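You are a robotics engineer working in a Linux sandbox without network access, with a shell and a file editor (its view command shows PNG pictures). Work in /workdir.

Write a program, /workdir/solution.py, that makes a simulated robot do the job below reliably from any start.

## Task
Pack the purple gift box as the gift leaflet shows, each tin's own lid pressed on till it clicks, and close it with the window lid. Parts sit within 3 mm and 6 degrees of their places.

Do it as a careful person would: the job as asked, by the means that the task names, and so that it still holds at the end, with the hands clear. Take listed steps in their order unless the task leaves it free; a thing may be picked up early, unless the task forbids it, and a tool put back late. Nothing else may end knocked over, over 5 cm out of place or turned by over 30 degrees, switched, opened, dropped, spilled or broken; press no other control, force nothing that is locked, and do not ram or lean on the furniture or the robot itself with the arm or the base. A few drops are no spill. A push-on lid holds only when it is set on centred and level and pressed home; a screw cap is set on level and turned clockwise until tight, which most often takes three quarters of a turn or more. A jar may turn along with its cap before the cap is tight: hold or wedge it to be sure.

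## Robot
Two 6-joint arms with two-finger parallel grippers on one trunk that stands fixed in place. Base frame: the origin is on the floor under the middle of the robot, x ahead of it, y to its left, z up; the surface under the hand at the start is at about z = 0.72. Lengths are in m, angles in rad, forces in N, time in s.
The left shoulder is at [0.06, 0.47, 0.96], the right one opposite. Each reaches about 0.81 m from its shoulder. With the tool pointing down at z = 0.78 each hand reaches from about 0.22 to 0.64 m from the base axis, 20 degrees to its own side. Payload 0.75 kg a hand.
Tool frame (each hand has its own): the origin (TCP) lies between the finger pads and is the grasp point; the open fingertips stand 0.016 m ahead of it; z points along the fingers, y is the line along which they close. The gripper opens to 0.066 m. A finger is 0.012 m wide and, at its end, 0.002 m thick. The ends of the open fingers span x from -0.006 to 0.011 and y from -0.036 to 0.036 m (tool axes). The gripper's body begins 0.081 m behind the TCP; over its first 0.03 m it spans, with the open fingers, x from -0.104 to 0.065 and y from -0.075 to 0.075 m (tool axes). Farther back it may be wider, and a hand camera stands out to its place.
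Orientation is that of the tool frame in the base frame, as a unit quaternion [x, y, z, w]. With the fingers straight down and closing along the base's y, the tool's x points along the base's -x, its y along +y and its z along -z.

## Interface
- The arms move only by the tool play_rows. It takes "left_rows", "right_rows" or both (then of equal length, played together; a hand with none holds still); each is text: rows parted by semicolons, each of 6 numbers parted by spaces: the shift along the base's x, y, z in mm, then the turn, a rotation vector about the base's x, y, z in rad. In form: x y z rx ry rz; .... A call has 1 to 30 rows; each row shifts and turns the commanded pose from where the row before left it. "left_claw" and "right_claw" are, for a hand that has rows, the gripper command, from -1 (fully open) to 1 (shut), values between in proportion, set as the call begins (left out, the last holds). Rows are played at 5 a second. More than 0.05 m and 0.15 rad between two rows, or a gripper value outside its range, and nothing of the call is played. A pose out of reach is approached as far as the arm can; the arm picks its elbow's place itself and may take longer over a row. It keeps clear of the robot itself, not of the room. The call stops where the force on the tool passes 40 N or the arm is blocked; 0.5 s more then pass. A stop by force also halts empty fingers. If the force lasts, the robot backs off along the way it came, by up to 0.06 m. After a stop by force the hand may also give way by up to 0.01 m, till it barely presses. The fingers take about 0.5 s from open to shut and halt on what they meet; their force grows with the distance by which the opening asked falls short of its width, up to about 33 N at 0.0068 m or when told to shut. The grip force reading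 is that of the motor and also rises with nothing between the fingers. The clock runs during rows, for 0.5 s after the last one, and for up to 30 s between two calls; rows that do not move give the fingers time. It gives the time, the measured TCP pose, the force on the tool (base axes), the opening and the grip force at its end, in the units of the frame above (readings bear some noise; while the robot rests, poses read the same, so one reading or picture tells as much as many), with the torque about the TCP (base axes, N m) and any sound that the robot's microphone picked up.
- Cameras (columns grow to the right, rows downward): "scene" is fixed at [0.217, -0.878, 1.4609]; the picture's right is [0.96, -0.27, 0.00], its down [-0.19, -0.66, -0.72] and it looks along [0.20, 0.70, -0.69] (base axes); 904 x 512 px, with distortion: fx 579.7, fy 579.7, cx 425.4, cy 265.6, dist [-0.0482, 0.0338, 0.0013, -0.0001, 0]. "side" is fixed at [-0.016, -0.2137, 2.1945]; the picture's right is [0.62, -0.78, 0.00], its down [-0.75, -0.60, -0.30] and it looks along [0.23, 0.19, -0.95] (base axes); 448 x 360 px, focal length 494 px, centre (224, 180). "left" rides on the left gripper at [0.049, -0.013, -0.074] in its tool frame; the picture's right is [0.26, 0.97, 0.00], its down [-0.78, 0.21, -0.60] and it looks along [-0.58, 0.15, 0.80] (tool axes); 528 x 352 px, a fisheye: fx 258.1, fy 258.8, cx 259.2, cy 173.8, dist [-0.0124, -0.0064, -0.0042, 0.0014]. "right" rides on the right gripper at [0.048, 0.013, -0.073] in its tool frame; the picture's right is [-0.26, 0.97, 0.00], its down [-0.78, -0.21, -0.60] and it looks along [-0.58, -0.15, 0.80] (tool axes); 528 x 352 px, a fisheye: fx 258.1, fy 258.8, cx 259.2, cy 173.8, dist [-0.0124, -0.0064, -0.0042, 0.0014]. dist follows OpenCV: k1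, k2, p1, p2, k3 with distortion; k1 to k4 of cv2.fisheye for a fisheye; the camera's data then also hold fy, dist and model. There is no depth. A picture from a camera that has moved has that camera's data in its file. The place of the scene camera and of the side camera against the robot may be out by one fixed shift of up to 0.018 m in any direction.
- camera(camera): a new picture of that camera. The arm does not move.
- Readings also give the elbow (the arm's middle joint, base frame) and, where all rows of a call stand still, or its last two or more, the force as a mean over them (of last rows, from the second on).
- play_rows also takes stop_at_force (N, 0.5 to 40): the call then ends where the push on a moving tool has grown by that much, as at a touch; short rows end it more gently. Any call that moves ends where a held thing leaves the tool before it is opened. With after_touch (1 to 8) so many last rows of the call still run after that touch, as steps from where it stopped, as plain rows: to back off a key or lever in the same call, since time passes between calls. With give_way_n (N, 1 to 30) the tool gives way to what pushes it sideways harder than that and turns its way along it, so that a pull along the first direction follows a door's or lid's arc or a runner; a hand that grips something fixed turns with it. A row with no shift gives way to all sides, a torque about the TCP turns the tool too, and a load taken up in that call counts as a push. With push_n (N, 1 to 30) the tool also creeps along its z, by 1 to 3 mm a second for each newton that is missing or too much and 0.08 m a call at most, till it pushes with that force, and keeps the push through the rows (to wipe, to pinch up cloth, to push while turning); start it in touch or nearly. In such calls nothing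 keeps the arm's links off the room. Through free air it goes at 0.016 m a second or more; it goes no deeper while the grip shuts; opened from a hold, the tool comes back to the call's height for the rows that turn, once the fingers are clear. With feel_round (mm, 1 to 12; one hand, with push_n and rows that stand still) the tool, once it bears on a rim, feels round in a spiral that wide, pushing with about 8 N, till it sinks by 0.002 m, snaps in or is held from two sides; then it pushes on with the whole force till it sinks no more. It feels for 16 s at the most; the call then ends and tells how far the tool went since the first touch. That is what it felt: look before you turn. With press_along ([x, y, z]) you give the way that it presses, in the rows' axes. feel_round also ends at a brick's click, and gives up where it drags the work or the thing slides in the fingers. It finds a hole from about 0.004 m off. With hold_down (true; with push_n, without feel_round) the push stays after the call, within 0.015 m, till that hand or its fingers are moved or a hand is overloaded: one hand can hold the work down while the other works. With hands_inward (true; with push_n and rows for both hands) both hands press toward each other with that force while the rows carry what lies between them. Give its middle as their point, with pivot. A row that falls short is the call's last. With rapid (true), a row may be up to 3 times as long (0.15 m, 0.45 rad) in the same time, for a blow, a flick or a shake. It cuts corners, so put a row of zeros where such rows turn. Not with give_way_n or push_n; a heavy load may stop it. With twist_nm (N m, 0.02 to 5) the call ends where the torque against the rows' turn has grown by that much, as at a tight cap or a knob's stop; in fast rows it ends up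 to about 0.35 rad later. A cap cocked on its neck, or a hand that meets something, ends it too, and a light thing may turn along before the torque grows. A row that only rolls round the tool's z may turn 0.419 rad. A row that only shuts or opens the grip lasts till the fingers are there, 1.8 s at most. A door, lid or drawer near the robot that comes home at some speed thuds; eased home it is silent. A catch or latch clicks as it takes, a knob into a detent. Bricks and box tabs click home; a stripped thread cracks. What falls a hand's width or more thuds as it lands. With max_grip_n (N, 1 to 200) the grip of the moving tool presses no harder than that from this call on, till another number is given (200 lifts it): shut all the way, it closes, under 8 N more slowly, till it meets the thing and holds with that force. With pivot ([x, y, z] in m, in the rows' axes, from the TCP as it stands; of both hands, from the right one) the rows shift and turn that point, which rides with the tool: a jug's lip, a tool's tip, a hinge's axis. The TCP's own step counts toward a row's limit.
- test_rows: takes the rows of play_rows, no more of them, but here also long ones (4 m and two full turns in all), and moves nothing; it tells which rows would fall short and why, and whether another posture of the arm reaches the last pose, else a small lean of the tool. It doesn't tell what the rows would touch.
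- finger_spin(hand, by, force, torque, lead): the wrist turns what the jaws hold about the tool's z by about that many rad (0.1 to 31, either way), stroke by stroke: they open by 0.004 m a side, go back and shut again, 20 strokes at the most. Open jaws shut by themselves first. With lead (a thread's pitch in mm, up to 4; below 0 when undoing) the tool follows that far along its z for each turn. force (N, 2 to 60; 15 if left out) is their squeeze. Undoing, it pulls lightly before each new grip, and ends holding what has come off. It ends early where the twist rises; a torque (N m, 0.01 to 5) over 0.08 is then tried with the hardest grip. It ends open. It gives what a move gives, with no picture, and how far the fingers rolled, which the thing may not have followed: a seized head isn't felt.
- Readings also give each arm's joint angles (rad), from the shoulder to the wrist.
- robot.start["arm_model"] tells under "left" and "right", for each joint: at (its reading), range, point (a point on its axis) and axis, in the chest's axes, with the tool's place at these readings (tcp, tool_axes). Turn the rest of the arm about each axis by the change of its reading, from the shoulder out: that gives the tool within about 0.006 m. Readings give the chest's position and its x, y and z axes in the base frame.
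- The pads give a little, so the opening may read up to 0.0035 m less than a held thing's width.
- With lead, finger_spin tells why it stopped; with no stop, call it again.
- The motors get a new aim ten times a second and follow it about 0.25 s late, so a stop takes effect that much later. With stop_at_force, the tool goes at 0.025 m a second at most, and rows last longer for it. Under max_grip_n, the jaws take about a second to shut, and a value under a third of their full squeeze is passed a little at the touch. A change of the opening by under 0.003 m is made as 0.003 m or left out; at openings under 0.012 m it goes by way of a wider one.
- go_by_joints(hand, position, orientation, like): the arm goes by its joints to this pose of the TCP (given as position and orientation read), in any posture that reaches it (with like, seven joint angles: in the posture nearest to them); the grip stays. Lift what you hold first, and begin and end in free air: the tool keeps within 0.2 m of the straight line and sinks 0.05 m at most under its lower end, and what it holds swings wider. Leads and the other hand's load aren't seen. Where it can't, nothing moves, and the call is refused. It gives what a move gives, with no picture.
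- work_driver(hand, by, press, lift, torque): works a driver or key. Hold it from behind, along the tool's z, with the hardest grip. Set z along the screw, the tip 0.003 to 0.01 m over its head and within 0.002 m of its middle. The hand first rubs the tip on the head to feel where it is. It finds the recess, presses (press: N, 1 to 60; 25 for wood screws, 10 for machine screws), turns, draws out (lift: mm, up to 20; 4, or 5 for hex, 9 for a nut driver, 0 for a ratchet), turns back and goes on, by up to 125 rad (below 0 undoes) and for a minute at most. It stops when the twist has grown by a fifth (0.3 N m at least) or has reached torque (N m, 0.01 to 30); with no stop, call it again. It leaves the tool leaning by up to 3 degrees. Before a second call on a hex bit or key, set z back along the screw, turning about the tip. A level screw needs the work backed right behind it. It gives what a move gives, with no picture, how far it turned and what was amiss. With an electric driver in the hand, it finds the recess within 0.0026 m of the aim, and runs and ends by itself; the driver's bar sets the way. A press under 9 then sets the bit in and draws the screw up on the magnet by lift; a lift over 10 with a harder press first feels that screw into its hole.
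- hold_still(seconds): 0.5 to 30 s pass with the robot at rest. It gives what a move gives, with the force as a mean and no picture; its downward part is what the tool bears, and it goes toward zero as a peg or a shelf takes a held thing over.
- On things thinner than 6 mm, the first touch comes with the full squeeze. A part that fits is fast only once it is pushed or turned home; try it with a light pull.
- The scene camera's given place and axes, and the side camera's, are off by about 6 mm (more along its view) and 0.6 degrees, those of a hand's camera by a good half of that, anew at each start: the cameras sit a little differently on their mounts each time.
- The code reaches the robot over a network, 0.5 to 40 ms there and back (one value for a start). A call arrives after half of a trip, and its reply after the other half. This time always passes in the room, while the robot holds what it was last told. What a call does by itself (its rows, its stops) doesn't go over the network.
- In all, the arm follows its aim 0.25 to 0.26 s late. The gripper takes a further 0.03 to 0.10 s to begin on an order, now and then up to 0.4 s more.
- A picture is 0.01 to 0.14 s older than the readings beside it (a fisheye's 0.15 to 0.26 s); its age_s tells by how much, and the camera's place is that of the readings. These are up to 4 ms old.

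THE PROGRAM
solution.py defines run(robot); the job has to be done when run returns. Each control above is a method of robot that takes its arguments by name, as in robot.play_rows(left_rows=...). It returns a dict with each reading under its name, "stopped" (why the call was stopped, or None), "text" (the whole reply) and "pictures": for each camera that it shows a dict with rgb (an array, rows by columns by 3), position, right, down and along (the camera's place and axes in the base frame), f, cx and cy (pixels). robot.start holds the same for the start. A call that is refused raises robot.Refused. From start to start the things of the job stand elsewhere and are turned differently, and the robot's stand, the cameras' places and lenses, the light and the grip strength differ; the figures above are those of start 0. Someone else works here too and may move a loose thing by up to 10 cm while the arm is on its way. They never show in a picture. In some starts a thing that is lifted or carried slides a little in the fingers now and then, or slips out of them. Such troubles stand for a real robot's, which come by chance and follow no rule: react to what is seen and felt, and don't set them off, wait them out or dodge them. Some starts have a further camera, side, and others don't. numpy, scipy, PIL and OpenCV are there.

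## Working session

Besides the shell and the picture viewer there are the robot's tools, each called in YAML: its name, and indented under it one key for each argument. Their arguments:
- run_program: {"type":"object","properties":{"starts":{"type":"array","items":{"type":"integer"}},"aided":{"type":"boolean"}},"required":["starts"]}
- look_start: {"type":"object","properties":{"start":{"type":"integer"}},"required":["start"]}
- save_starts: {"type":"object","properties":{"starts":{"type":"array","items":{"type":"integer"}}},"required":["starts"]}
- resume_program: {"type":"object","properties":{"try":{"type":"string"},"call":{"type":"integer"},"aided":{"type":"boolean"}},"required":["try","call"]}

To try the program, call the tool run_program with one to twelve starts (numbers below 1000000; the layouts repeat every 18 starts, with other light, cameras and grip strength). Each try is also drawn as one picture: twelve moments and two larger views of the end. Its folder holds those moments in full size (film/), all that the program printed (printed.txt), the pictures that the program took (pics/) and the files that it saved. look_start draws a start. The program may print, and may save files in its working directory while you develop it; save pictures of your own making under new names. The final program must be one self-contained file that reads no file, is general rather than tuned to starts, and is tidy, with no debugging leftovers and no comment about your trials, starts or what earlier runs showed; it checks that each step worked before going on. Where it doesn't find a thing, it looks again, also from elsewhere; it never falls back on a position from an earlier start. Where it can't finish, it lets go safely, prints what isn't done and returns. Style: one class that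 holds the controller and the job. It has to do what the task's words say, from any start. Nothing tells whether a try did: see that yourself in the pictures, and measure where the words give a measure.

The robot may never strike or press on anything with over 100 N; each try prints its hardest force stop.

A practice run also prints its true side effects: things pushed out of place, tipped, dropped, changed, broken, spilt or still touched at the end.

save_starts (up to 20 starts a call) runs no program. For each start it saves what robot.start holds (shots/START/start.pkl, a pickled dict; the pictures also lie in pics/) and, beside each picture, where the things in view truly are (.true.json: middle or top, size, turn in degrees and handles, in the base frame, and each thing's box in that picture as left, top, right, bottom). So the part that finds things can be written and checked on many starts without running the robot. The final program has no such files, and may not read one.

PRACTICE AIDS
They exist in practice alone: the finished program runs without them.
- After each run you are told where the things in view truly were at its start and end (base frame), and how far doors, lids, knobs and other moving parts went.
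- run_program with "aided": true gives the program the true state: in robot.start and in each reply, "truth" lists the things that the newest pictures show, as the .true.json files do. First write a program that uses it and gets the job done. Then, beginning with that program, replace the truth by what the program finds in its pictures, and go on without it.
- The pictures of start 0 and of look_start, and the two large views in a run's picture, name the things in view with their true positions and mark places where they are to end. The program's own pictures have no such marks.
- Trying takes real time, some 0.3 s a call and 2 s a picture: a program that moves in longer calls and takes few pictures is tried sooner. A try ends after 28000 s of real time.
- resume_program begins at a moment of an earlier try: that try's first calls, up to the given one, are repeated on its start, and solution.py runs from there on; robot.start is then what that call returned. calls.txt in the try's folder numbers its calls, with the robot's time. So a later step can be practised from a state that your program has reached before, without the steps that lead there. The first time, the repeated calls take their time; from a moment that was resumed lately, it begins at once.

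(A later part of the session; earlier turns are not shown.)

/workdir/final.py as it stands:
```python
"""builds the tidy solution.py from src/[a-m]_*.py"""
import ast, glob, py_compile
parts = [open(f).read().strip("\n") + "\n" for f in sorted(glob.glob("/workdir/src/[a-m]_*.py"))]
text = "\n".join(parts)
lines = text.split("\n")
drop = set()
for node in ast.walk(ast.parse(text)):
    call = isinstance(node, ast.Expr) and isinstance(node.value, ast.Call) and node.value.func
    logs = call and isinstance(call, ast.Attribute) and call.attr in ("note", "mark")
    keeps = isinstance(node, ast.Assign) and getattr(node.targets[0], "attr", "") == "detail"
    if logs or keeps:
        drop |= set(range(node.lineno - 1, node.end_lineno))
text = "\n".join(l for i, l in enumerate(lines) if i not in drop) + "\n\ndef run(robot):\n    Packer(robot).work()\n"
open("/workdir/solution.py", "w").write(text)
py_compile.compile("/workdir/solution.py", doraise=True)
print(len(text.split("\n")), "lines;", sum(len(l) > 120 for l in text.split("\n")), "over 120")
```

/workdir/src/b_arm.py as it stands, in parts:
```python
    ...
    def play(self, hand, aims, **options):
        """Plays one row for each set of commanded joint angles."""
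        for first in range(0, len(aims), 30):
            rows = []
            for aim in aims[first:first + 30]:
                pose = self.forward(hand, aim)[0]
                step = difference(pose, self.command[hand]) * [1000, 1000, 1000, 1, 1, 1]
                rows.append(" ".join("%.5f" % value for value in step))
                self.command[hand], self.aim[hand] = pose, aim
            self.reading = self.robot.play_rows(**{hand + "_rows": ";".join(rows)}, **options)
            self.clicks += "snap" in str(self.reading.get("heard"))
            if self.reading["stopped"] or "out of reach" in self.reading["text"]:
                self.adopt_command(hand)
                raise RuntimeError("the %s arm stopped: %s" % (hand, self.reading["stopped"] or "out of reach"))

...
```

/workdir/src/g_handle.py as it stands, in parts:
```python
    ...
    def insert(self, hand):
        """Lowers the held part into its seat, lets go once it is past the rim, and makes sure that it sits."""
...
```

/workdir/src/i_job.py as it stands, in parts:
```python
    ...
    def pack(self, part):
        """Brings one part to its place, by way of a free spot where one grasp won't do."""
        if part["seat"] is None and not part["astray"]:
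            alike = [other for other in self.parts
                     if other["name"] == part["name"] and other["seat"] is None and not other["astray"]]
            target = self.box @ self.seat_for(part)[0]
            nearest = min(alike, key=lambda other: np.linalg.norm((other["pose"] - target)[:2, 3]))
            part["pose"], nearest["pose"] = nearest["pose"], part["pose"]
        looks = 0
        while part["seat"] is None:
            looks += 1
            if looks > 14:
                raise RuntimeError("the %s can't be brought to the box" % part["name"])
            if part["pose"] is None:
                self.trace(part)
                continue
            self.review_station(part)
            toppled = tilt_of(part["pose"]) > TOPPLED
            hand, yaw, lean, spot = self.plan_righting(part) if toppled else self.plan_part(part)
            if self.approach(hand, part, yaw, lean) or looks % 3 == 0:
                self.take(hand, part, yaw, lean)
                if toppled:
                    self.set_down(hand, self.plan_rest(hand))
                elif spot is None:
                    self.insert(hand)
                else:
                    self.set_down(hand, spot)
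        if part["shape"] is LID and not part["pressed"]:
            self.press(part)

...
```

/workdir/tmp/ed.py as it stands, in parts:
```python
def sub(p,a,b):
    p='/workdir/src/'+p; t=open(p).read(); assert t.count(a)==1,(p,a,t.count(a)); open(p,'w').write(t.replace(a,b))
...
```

View /workdir/tmp/a.png

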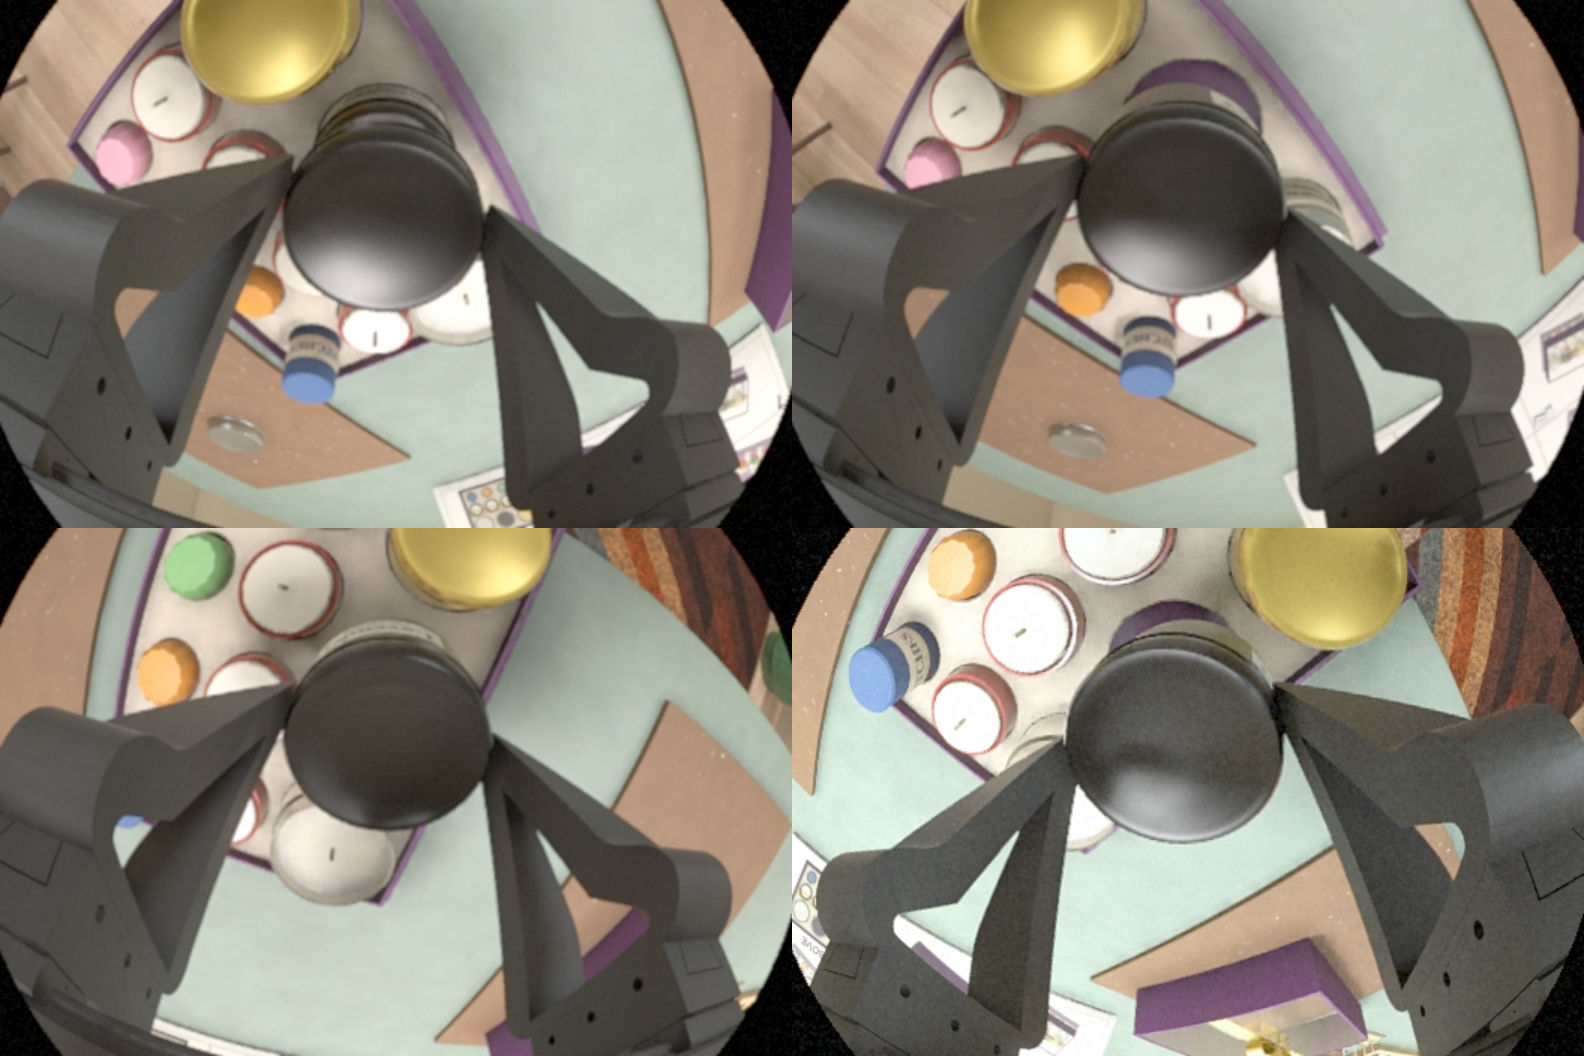

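```bash
cd /workdir && sed -n 640,662p runs/031_start172/calls.txt | tr '\n' ';'; cat > solution.py <<'EOF'
def run(robot):
    print(robot.start.get("heard"), "|", robot.start.get("stopped"))
    print(robot.start["text"][:1500])
EOF
```

```text
640 1088.6 s play_rows;641 1088.6 s camera;642 1090.2 s play_rows;643 1091.9 s play_rows;644 1091.9 s camera;645 1095.8 s play_rows;646 1095.8 s camera;647 1096.7 s play_rows;648 1100.6 s play_rows;649 1100.7 s camera;650 1102.2 s play_rows;651 1104.1 s play_rows;652 1104.8 s play_rows;653 1105.5 s play_rows;654 1106.2 s play_rows;655 1107.0 s play_rows;656 1107.7 s play_rows;657 1108.4 s play_rows;658 1109.6 s play_rows;659 1110.7 s play_rows;660 1112.0 s play_rows;661 1112.7 s go_by_joints;662 1113.8 s play_rows;
```

resume_program:
  try: "031_start172"
  call: 658

```text
start 172: the program ran to its end; ended at 1110 s after 0 calls; force stops 1, the hardest at 40 N; side effects: gift lid is still touched; picture: runs/032_start172/film.png
truly, at the start (base frame, m): purple gift box middle [0.438, -0.002, 0.73], turned -9.0 degrees; gold gift candle middle [0.493, -0.345, 0.745], turned -90.0 degrees; black gift candle middle [0.41, -0.402, 0.743], turned 174.0 degrees; silver gift candle middle [0.594, -0.403, 0.743], turned -151.0 degrees; red tea light cup middle [0.294, 0.419, 0.734], turned 116.0 degrees; tea light refill middle [0.391, 0.402, 0.74], turned 0.0 degrees; red tea light cup middle [0.298, 0.35, 0.734], turned -87.0 degrees; tea light refill middle [0.391, 0.331, 0.74], turned 0.0 degrees; red tea light cup middle [0.322, 0.26, 0.734], turned 0.0 degrees; tea light refill middle [0.391, 0.26, 0.74], turned 0.0 degrees; red tea light cup middle [0.29, 0.151, 0.732], turned -63.0 degrees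; tea light refill middle [0.532, 0.152, 0.738], turned -15.0 degrees; pink wax melt middle [0.491, -0.175, 0.735], turned 0.0 degrees; green wax melt middle [0.436, -0.176, 0.735], turned -115.0 degrees; orange wax melt middle [0.68, -0.254, 0.73], turned -123.0 degrees; blue match tube middle [0.336, -0.376, 0.747], turned 177.0 degrees
truly, at the end (base frame, m): purple gift box middle [0.356, -0.036, 0.73], turned -2.0 degrees; gold gift candle middle [0.289, 0.011, 0.744], turned -32.0 degrees; black gift candle middle [0.358, 0.007, 0.744], turned -146.0 degrees; silver gift candle middle [0.426, 0.005, 0.744], turned -151.0 degrees; red tea light cup middle [0.433, -0.051, 0.733], turned -38.0 degrees; tea light refill middle [0.432, -0.05, 0.742], turned 28.0 degrees; red tea light cup middle [0.381, -0.049, 0.733], turned 160.0 degrees; tea light refill middle [0.38, -0.049, 0.742], turned -33.0 degrees; red tea light cup middle [0.33, -0.047, 0.733], turned -21.0 degrees; tea light refill middle [0.28, -0.045, 0.742], turned 26.0 degrees; red tea light cup middle [0.28, -0.045, 0.733], turned -65.0 degrees; tea light refill middle [0.33, -0.046, 0.742], turned -3.0 degrees; pink wax melt middle [0.278, -0.09, 0.734], turned 52.0 degrees; green wax melt middle [0.33, -0.091, 0.734], turned -90.0 degrees; orange wax melt middle [0.379, -0.092, 0.734], turned -58.0 degrees; blue match tube middle [0.431, -0.095, 0.746], turned -155.0 degrees
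snap | stopped in row 1 (left hand): the force on the tool passed its limit at 40 N (the readings are from after the stop); the commanded pose is now the measured one
clock: 1109.6
left_position: [0.3522, -0.0, 0.785]
left_orientation: [0.466, 0.884, -0.026, 0.015]
left_force: [3.9, -7.8, 1.9]
left_ft_torque: [0.31, 0.15, -0.01]
left_opening: 0.0
left_grasp_force: 0.4
left_joint angles: [1.004, 0.876, 0.0, 1.112, 0.035, 1.101, 0.017]
left_elbow: [0.2041, 0.2431, 1.106]
right_position: [0.3377, -0.4714, 0.9826]
right_orientation: [0.0, 1.0, 0.002, 0.015]
right_force: [3.7, -0.2, 2.0]
right_ft_torque: [-0.05, 0.28, 0.02]
right_opening: 0.0615
right_grasp_force: 0.1
right_joint angles: [-0.009, -0.25, 0.0, 2.101, 0.005, 1.26, -0.01]
right_elbow: [0.043, -0.4698, 1.265]
left joints allow a turn about the tool's z of: [2.967, -2.967]
chest position: [-0.0001, -0.0001, 0.9598]
chest axes: [[1.0, 0.0, 0.0], [0.0, 1.0, 0.0], [0.0, 0.0, 1.0]]
heard: snap
stops so far: 1, the hardest at 40 N
stopped in row 1 (left hand): the force on the tool passed its limit at 40 N (the readings are from after the stop); the commanded pose is now the measured one
```

```bash
cd /workdir && cp bak/solution_030.py solution.py && grep -n "clicks\|pressed" src/*.py; cat tmp/ed.py; sed -n '/^class /,$p' src/a_head.py; cat src/h_cover.py
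```

```text
src/a_head.py:299:        self.clicks = self.scans = 0
src/a_head.py:303:                           pose=None, seat=None, last=None, astray=False, pressed=False, tried=[])
src/b_arm.py:115:            self.clicks += "snap" in str(self.reading.get("heard"))
src/g_handle.py:182:        """Presses a lid home with the shut fingers, till it clicks."""
src/g_handle.py:200:        clicks = self.clicks
src/g_handle.py:205:        while self.clicks == clicks and np.linalg.norm(force) < 35 and aim[2, 3] > tool[2, 3] - 0.05:
src/g_handle.py:214:        part["pressed"] = self.clicks > clicks
src/g_handle.py:215:        if not part["pressed"]:
src/i_job.py:69:        if part["shape"] is LID and not part["pressed"]:
src/i_job.py:149:                    if part["seat"] is None or (part["shape"] is LID and not part["pressed"])]
def sub(p,a,b):
    p='/workdir/src/'+p; t=open(p).read(); assert t.count(a)==1,(p,a,t.count(a)); open(p,'w').write(t.replace(a,b))
def cut(p,a,b,new):
    p='/workdir/src/'+p; t=open(p).read(); i=t.index(a); j=t.index(b,i) if b else len(t); open(p,'w').write(t[:i]+new+t[j:])
class Packer:
    def __init__(self, robot):
        self.robot = robot
        self.reading = robot.start
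        self.links, self.command, self.aim, self.bias, self.heading = {}, {}, {}, {}, {}
        self.errors = {hand: np.zeros(len(ARM_ERRORS)) for hand in HANDS}
        self.bases = {hand: np.eye(4) for hand in HANDS}
        self.sightings = []
        self.places = []
        self.covariance = None
        self.balance = {}
        self.box = self.cover = self.cover_rest = self.ground = self.station = self.working = self.load = None
        self.clicks = self.scans = 0
        self.mishaps = (RuntimeError, ValueError, cv2.error, robot.Refused)
        self.scenery = np.zeros((0, 4))
        self.parts = [dict(name=name, shape=shape, pocket=pocket, colour=np.array([red, blue]),
                           pose=None, seat=None, last=None, astray=False, pressed=False, tried=[])
                      for name, shape, pocket, red, blue in LEAFLET]
        for hand in HANDS:
            self.read_links(hand)
            self.adopt_command(hand)

    # ---------------------------------------------------------------- the window lid

    def fit_cover(self, view, guesses, spread, reaches):
        """The window lid's pose in a picture, or None if it isn't near any of the guesses."""
        fits = [self.fit_edges(view, self.cover_edges, guess, firmness(spread, guess[:3, :3]), reaches)
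                for guess in guesses]
        pose, _, fitting, seen = max(fits, key=lambda fit: fit[2])
        self.note("  cover", fitting, seen, difference(pose, guesses[0]) * 1000)
        self.mark(None, pose)
        return pose if fitting >= max(18, 0.45 * seen) else None

    def sight_cover(self):
        """Measures the window lid from above, after looking about for it if it has moved."""
        for _ in range(3):
            hand = self.nearest_hand(self.cover[:3, 3])
            self.use(hand)
            self.grip(hand, OPEN, rows=1)
            self.travel(hand, self.viewpoint(hand, self.cover[:3, 3], 0.22, leans=(-0.1, 0.05, 0.2, 0.35)))
            level = flat(*self.cover[:2, 3], TABLE + MAT + COVER[2], yaw_of(self.cover))
            guesses = [self.cover, level, lifted(level, 0.02), lifted(level, 0.04)]
            guesses += [nudged(level, np.r_[0.02 * UP, 0.18 * axis]) for axis in ring(8)]
            spread = [0.02, 0.02, 0.01, 0.06, 0.06, 0.1]
            pose = self.fit_cover(self.look(hand), guesses, spread, (14, 10, 7, 5, 3, 2, 2))
            if pose is not None:
                self.cover = pose
                return
            self.search_cover(self.look_about(self.cover[:3, 3], 0.12))
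        raise RuntimeError("the window lid is not to be seen")

    def box_is_covered(self):
        return self.cover is not None and np.linalg.norm((self.cover - self.box)[:2, 3]) < 0.16

    def plan_cover(self, hand, cover):
        """Cost, lean and sides of the best hold on the knot that takes the window lid from a pose onto the box."""
        closed, options = self.box @ flat(0, 0, FLANGE[2] + COVER[2]), []
        for lean in KNOT_LEANS:
            (taking, here), (leaving, there) = self.knot_cost(hand, cover, lean), self.knot_cost(hand, closed, lean)
            options.append((taking + leaving + lean, lean, here, there))
        return min(options)

    def pull_cover(self, hand):
        """Hooks the shut fingers behind the bow and draws the window lid within reach."""
        away = self.cover[:3, 1] * [1, 1, 0]
        away *= np.sign(away @ (self.cover[:3, 3] - self.links[hand]["shoulder"]))
        options = []
        for length in np.arange(0.03, 0.14, 0.01):
            goal = nudged(self.cover, np.r_[-length * away, 0, 0, 0])
            outline = apply(goal, rectangle(*COVER[:2])[0])
            if beyond(self.box, FLANGE, outline).min() > 0.01 and self.ground_at(outline)[:, 1].min() > 0:
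                options.append((self.plan_cover(hand, goal)[0] + 2 * length, length))
        cost, length = min(options, default=(9, 0))
        for lean in np.arange(0.2, 0.95, 0.05):
            axes = attitude(np.arctan2(away[1], away[0]), lean)
            hook = frame(axes, self.cover[:3, 3] + (0.019 + 0.012 * lean) * away + 0.011 * UP - TIP * axes[:, 2])
            if min(self.slack(hand, hook), self.slack(hand, lifted(hook, 0.04))) > 0.003:
                break
        self.note("pull", cost, length, lean, self.slack(hand, hook))
        if cost > 3 or self.slack(hand, hook) < 0:
            raise RuntimeError("the window lid is out of reach")
        self.grip(hand, 0, rows=1)
        self.travel(hand, lifted(hook, 0.035))
        self.move(hand, lifted(hook, 0.02), 0.008)
        self.move(hand, hook, 0.005)
        self.move(hand, nudged(hook, np.r_[-(length + 0.005) * away, 0, 0, 0]), 0.008, learn=False)
        self.move(hand, nudged(self.tool(hand), np.r_[0.015 * away + 0.04 * UP, 0, 0, 0]))
        self.cover = nudged(self.cover, np.r_[-length * away, 0, 0, 0])
        self.grip(hand, OPEN, rows=1)

    def check_cover(self, hand):
        """Measures how the window lid sits in the fingers; gives the picture, with the lid's walls and bow blanked."""
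        view = self.look(hand)
        if view["opening"] < RIBBON:
            raise RuntimeError("the window lid has slipped out")
        known = view["tool"] @ self.load["held"]
        for swings in ([0], [-0.2, -0.1, 0.1, 0.2]):
            guesses = [known @ frame(turn([0, swing, 0]), [-0.011 * swing, 0, 0]) for swing in swings]
            pose = self.fit_cover(view, guesses, [0.003, 0.002, 0.002, 0.02, 0.04, 0.03], (8, 6, 4, 3, 2, 2))
            if pose is not None:
                self.load["held"] = inverse(view["tool"]) @ pose
                break
        pose, walls = view["tool"] @ self.load["held"], np.ones_like(view["free"])
        mouth = polygon(corners_of(COVER[0] - 0.004, COVER[1] - 0.004, 0.004 - COVER[2]), 20)
        blank(walls, pixels(view, apply(pose, mouth)), 1)
        view["free"] *= 1 - walls
        for ribbon in (corners_of(0.042, RIBBON, 0.02), corners_of(COVER[0], RIBBON)):
            blank(view["free"], pixels(view, apply(pose, polygon(ribbon))))
        return view

    def take_cover(self, hand, grasp):
        self.grip(hand, 0.04, rows=1)
        self.travel(hand, lifted(self.cover @ grasp, 0.04))
        pose = self.fit_cover(self.look(hand), [self.cover], [0.003, 0.003, 0.002, 0.01, 0.01, 0.02], (7, 5, 3, 2, 2))
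        if pose is None:
            raise RuntimeError("the window lid isn't where it was")
        self.cover = pose
        self.move(hand, lifted(pose @ grasp, 0.02), 0.01)
        self.move(hand, pose @ grasp, 0.004, learn=False)
        width = self.grip(hand, 0, 30, 6)
        self.note("knot", width, difference(self.tool(hand), pose @ grasp) * 1000)
        if abs(width - 2 * RIBBON) > 0.006:
            raise RuntimeError("the fingers missed the bow")
        self.load = dict(part=None, held=inverse(self.tool(hand)) @ pose)
        self.check_cover(hand)
        self.move(hand, self.drawn_in(hand, lifted(self.tool(hand), 0.06)), 0.01)
        self.check_cover(hand)

    def release_cover(self, hand):
        self.cover, self.load = self.tool(hand) @ self.load["held"], None
        self.grip(hand, 0.04, rows=4)
        self.move(hand, self.drawn_in(hand, lifted(self.tool(hand), 0.05)))

    def lower_cover(self, hand, seat):
        """Brings the held window lid over the box, clear of the leaflet, and lets it down over the walls."""
        tool = self.tool(hand)
        inward = min(0, self.box[0, 3] + 0.02 - (tool @ self.load["held"])[0, 3])
        if inward < -0.01 and self.slack(hand, nudged(tool, np.r_[inward, np.zeros(5)])) > 0:
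            self.move(hand, nudged(tool, np.r_[inward, np.zeros(5)]), 0.02)
        self.travel(hand, self.drawn_in(hand, lifted(self.box @ seat @ inverse(self.load["held"]), 0.06)))
        box = self.refit_box(self.check_cover(hand))
        if box is None:
            raise RuntimeError("the box isn't where it was")
        self.move(hand, lifted(box @ seat @ inverse(self.load["held"]), 0.05), 0.006)
        for _ in range(4):
            self.move(hand, lifted(box @ seat @ inverse(self.load["held"]), 0.032), 0.005)
            again = self.refit_box(self.check_cover(hand))
            box = box if again is None else again
            goal = box @ seat @ inverse(self.load["held"])
            self.move(hand, lifted(goal, 0.025), 0.003)
            self.move(hand, lifted(goal, 0.019), 0.003, learn=False)
            self.note("  at 19", difference(self.tool(hand), lifted(goal, 0.019)) * 1000)
            self.sink(hand, 0.026, lifted(goal, 0.005))
            self.check_cover(hand)
            error = difference(self.tool(hand) @ self.load["held"], box @ seat)
            self.note("  down", error * 1000)
            if error[2] < 0.005 and np.linalg.norm(error[3:5]) < 0.06:
                return
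        raise RuntimeError("the window lid doesn't go down over the box")

    def put_cover_back(self, hand):
        goal = self.cover_rest @ inverse(self.load["held"])
        options = [goal, self.cover_rest @ flat(0, 0, 0, np.pi) @ inverse(self.load["held"])]
        goal = max(options, key=lambda goal: min(self.slack(hand, goal), 0.001))
        self.travel(hand, self.drawn_in(hand, lifted(goal, 0.04)))
        self.move(hand, lifted(goal, 0.008), 0.006)
        self.sink(hand, 0.02)
        self.release_cover(hand)

    def is_closed(self):
        """Whether the window lid, as last measured, sits level on the box's flange."""
        error = difference(self.cover, self.box @ flat(0, 0, FLANGE[2] + COVER[2]))
        turned = wrap(yaw_of(self.cover) - yaw_of(self.box), np.pi)
        self.note("closed?", error[:3] * 1000, tilt_of(self.cover), turned)
        square = tilt_of(self.cover) < 0.05 and abs(turned) < 0.12
        return square and np.linalg.norm(error[:2]) < 0.015 and error[2] < 0.005

    def close(self):
        """Puts the window lid on the box."""
        for _ in range(5):
            self.sight_cover()
            if self.is_closed():
                return
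            if not self.box_is_covered():
                self.cover_rest = flat(*self.cover[:3, 3], yaw_of(self.cover))
                self.station_box()
            (cost, lean, here, there), hand = min((self.plan_cover(hand, self.cover), hand) for hand in HANDS)
            self.note("cover plan", cost, lean, here, there, hand)
            if cost > 2.5:
                hand = min(HANDS, key=lambda hand: self.distance(hand, self.cover[:3, 3]))
                self.use(hand)
                self.pull_cover(hand)
                continue
            self.use(hand)
            self.take_cover(hand, self.knot_grasp(here, lean))
            self.lower_cover(hand, flat(0, 0, FLANGE[2] + COVER[2], there - here))
            self.release_cover(hand)
        raise RuntimeError("the window lid doesn't sit on the box")
```

```bash
cd /workdir && python3 - <<'EOF'
import sys; sys.path.insert(0,'tmp')
from ed import *
sub('a_head.py',"        self.clicks = self.scans = 0\n","        self.current = None\n        self.scans = 0\n")
sub('b_arm.py','''            self.clicks += "snap" in str(self.reading.get("heard"))
''','''            if self.current and "snap" in str(self.reading.get("heard")):
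                self.current["pressed"] = True
''')
sub('b_arm.py','''"""Plays one row for each set of commanded joint angles."""''','''"""Plays one row for each set of commanded joint angles, and listens for the click of a lid."""''')
sub('g_handle.py',"        clicks = self.clicks\n","")
sub('g_handle.py',"while self.clicks == clicks and","while not part[\"pressed\"] and")
sub('g_handle.py','''        part["pressed"] = self.clicks > clicks
''',"")
sub('i_job.py','''        looks = 0
        while part["seat"] is None:''','''        self.current, looks = part, 0
        while part["seat"] is None:''')
EOF
python3 final.py && python3 tmp/lint.py; diff solution.py bak/solution_030.py; cat src/e_strays.py
```

```text
2160 lines; 0 over 120
unused def __init__
[] 0
299,300c299
<         self.current = None
<         self.scans = 0
---
>         self.clicks = self.scans = 0
415c414
<         """Plays one row for each set of commanded joint angles, and listens for the click of a lid."""
---
>         """Plays one row for each set of commanded joint angles."""
424,425c423
<             if self.current and "snap" in str(self.reading.get("heard")):
<                 self.current["pressed"] = True
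---
>             self.clicks += "snap" in str(self.reading.get("heard"))
1794a1793
>         clicks = self.clicks
1799c1798
<         while not part["pressed"] and np.linalg.norm(force) < 35 and aim[2, 3] > tool[2, 3] - 0.05:
---
>         while self.clicks == clicks and np.linalg.norm(force) < 35 and aim[2, 3] > tool[2, 3] - 0.05:
1806a1806
>         part["pressed"] = self.clicks > clicks
2056c2056
<         self.current, looks = part, 0
---
>         looks = 0

    # ---------------------------------------------------------------- finding parts that have gone astray

    def contours(self, view, shape, pose):
        """Points and tangents of all that outlines a part in a picture, however it lies."""
        eye = apply(inverse(pose), view["pose"][:3, 3])
        around, mouth = ring(32), shape.edges[0][1]
        near = around @ eye > shape.radius
        top, foot = around[near | (eye[2] > shape.height)], around[near | (eye[2] < 0)]
        points = [top * mouth + shape.height * UP, foot * shape.edges[-1][1]]
        tangents = [np.cross(UP, np.r_[top, foot])]
        if near.any():
            angles = np.arctan2(eye[1], eye[0]) + np.array([-1, 1]) * np.arccos(shape.radius / np.hypot(*eye[:2]))
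            count = round(5 * shape.height / shape.radius * np.hypot(*eye[:2]) / np.linalg.norm(eye))
            for share in (np.arange(count) + 0.5) / max(count, 1):
                radius = mouth if share > 0.72 else shape.edges[-1][1]
                points.append(np.c_[radius * np.cos(angles), radius * np.sin(angles), [share * shape.height] * 2])
                tangents.append([UP, UP])
        inner = [edge for edge in shape.edges if edge[2] < 0]
        if inner and eye[2] > shape.height:
            for found, more in zip((points, tangents), self.visible_edges(view, shape._replace(edges=inner), pose, 32)):
                found.append(more)
        return np.concatenate(points), np.concatenate(tangents)

    def clues(self, view, part):
        """A picture with the edges that nothing known accounts for, and with where its colour isn't the part's."""
        image, strange = cv2.GaussianBlur(np.float32(view["smooth"]), (0, 0), 0.6), view["free"].copy()
        rims = [apply(pose, ring(32) * shape.edges[0][1] + shape.height * UP) for shape, pose in self.bodies()]
        rims += [apply(self.box, ring(32) * radius + [x, y, 0]) for x, y, radius in POCKETS]
        cv2.polylines(strange, list(np.int32(np.round(pixels(view, np.array(rims))))), True, 0, 2)
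        colours = (image[..., ::2] + 4) / (image[..., 1:2] + 4)
        purple = (colours > [1.2, 1.15]).all(2) & (colours[..., 1] > 0.7 * colours[..., 0])
        alien = materials(image)[..., :2].any(2) | purple
        if part["shape"] is not TIN:
            alien = np.abs(colours - np.clip(colours, *part["colour"].T)).sum(2) > 0.06 - 0.06 * alien
        if part["shape"] is TUBE:
            alien = cv2.morphologyEx(np.uint8(alien), cv2.MORPH_OPEN, disc(0.036))
        return dict(view, edges=bordered(np.dstack([edge_directions(image, 14) * strange[..., None], view["free"]])),
                    alien=cv2.GaussianBlur(np.float32(alien * view["free"]), (0, 0), 4))

    def likeliest_pose(self, views, shape, middle, span, axes):
        """Score and pose of a part that has one of these axes and its middle within a span of the given one."""
        middles = middle + span * (np.indices((25, 25, 25)).reshape(3, -1).T / 12 - 1)
        heights = middles[:, 2] - np.where(beyond(self.box, WALL, middles) < 0, INSERT + FLOOR, TABLE)
        doubts = 0.4 * np.mean([sample(view["alien"], pixels(view, middles)) for view in views], axis=0)
        for other, pose in self.bodies():
            x, y, z = apply(inverse(pose), middles).T
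            gaps = np.hypot(np.maximum(np.hypot(x, y) - other.radius, 0), z - np.clip(z, -0.02, other.height))
            doubts += gaps < 0.8 * min(shape.radius, shape.height / 2)
        shifts = [pixels(view, middles) - pixels(view, middle) for view in views]
        reach, best = int(np.abs(shifts).max()) + 1, (-np.inf, None)
        for axis in axes:
            pose, tally, count = about_middle(shape, tipped(axis), middle), 0, 0
            for view, shift in zip(views, shifts):
                points, ways = self.outline(view, pose, *self.contours(view, shape, pose))
                tally += sample(self.responses(view, view["edges"], points, ways, reach), shift + reach)
                count += len(points)
            rise = heights - half_height(shape, pose)
            costs = doubts + 0.015 * tilt_of(pose) + 2 * np.maximum(rise - MAT, 0) + (rise < -0.004)
            scores = tally[:, 0] / np.maximum(tally[:, 1], 0.7 * count) - costs
            if scores.max() > best[0]:
                best = (scores.max(), about_middle(shape, pose[:3, :3], middles[scores.argmax()]))
        return best

    def suspects(self, views, part):
        """The places where the pictures show something like the part, the likeliest first."""
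        shape, grid = part["shape"], plane(flat(*MAP[:2], TABLE + 0.02), *MAP[2:])
        strange = self.fuse(views, grid, lambda image: 1 - materials(image)[..., :2].sum(2))[..., 0]
        for other, pose in self.bodies(self.packed()):
            strange *= np.linalg.norm((grid - middle_of(other, pose))[..., :2], axis=2) > other.radius + 0.004
        _, table, furnishings = cv2.split(self.ground_at(grid))
        strange *= (table > 0) & (furnishings < 0) & (beyond(self.cover, COVER, grid) > 0.01)
        strange = cv2.dilate(cv2.blur(strange, (9, 9)), np.ones((21, 21), np.uint8))
        views, found = [self.clues(view, part) for view in views], []
        for seed in grid[::20, ::20][strange[::20, ::20] > 0.4]:
            rays = np.array([view["pose"][:3, 3] - seed for view in views])
            slants = np.hypot(*rays.T[:2]) / rays[:, 2]
            seeing = [views[index] for index in slants.argsort() if slants[index] < 1.1]
            seeing = [view for view in seeing if sample(view["free"], pixels(view, seed[None]))[0]][:4]
            if len(seeing) > 1:
                score, pose = self.likeliest_pose(seeing, shape, seed + 0.008 * UP, 0.024, directions(0.35, 1.75))
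                middle = middle_of(shape, pose)
                found.append((score - 0.4 * np.linalg.norm(middle - part["last"]), len(found), middle))
        places = []
        for score, _, middle in sorted(found, reverse=True):
            if score > 0.15 and all(np.linalg.norm(middle - other) > 0.025 for other in places):
                places.append(middle)
                self.note("suspect %.2f of %d" % (score, len(found)), middle * 1000)
        return places

    def examine(self, part, place):
        """Looks closely at a place; True if the part is there, which then has its pose."""
        shape = part["shape"]
        views = [self.clues(view, part) for view in self.look_about(place, 0.04)]
        rough = self.likeliest_pose(views, shape, place, 0.02, directions(0.22, np.pi))[1]
        score, pose = max((self.likeliest_pose(views, shape, middle_of(shape, rough), 0.008,
                                               directions(0.07, 0.28) @ tipped(end * rough[:3, 2]).T)
                           for end in (1, -1)), key=lambda fit: fit[0])
        self.note("examined %.2f" % score, middle_of(shape, pose) * 1000, "tilt %.0f" % np.degrees(tilt_of(pose)))
        self.mark(shape, pose)
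        if score > 0.36:
            part["pose"] = pose
        return score > 0.36

    def trace(self, part):
        """Looks for a part that has gone astray: about where it was last, all over the table, and in its seat."""
        seat = self.box @ self.seat_for(part)[0]
        for hand in [None] + sorted(HANDS, key=lambda hand: self.distance(hand, part["last"])):
            views = self.scan(hand) if hand else self.look_about(part["last"], 0.12)
            if any(self.examine(part, place) for place in self.suspects(views, part)[:3]):
                if np.linalg.norm((part["pose"] - seat)[:3, 3]) < 0.006 and tilt_of(part["pose"]) < 0.08:
                    self.sits(part)
                return
        if np.linalg.norm(part["last"][:2] - seat[:2, 3]) > 0.02 or not self.sits(part):
            self.lose(part, part["last"])
            raise RuntimeError("the %s is not to be seen" % part["name"])
```

run_program:
  starts: [172]

```text
start 172: the program ran to its end; ended at 1168 s after 708 calls; force stops 0; side effects: none; picture: runs/033_start172/film.png
truly, at the start (base frame, m): purple gift box middle [0.438, -0.002, 0.73], turned -9.0 degrees; gold gift candle middle [0.493, -0.345, 0.745], turned -90.0 degrees; black gift candle middle [0.41, -0.402, 0.743], turned 174.0 degrees; silver gift candle middle [0.594, -0.403, 0.743], turned -151.0 degrees; red tea light cup middle [0.294, 0.419, 0.734], turned 116.0 degrees; tea light refill middle [0.391, 0.402, 0.74], turned 0.0 degrees; red tea light cup middle [0.298, 0.35, 0.734], turned -87.0 degrees; tea light refill middle [0.391, 0.331, 0.74], turned 0.0 degrees; red tea light cup middle [0.322, 0.26, 0.734], turned 0.0 degrees; tea light refill middle [0.391, 0.26, 0.74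], turned 0.0 degrees; red tea light cup middle [0.29, 0.151, 0.732], turned -63.0 degrees; tea light refill middle [0.532, 0.152, 0.738], turned -15.0 degrees; pink wax melt middle [0.491, -0.175, 0.735], turned 0.0 degrees; green wax melt middle [0.436, -0.176, 0.735], turned -115.0 degrees; orange wax melt middle [0.68, -0.254, 0.73], turned -123.0 degrees; blue match tube middle [0.336, -0.376, 0.747], turned 177.0 degrees
truly, at the end (base frame, m): purple gift box middle [0.362, -0.025, 0.73], turned -1.0 degrees; gold gift candle middle [0.293, 0.021, 0.744], turned -33.0 degrees; black gift candle middle [0.362, 0.019, 0.744], turned -148.0 degrees; silver gift candle middle [0.431, 0.017, 0.744], turned -116.0 degrees; red tea light cup middle [0.437, -0.038, 0.733], turned -30.0 degrees; tea light refill middle [0.437, -0.039, 0.742], turned 33.0 degrees; red tea light cup middle [0.387, -0.038, 0.733], turned -19.0 degrees; tea light refill middle [0.386, -0.038, 0.742], turned -30.0 degrees; red tea light cup middle [0.336, -0.037, 0.733], turned -11.0 degrees; tea light refill middle [0.284, -0.036, 0.742], turned 27.0 degrees; red tea light cup middle [0.284, -0.036, 0.733], turned -63.0 degrees; tea light refill middle [0.336, -0.038, 0.742], turned -78.0 degrees; pink wax melt middle [0.284, -0.08, 0.734], turned 2.0 degrees; green wax melt middle [0.335, -0.08, 0.734], turned -100.0 degrees; orange wax melt middle [0.387, -0.081, 0.734], turned -57.0 degrees; blue match tube middle [0.437, -0.082, 0.746], turned -154.0 degrees
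Mishap: the pink melt isn't where it was
The box is packed and closed.
```

```bash
cd /workdir && cp solution.py bak/solution_033.py && cp -r src bak/src_033
```

```text
(no output)
```

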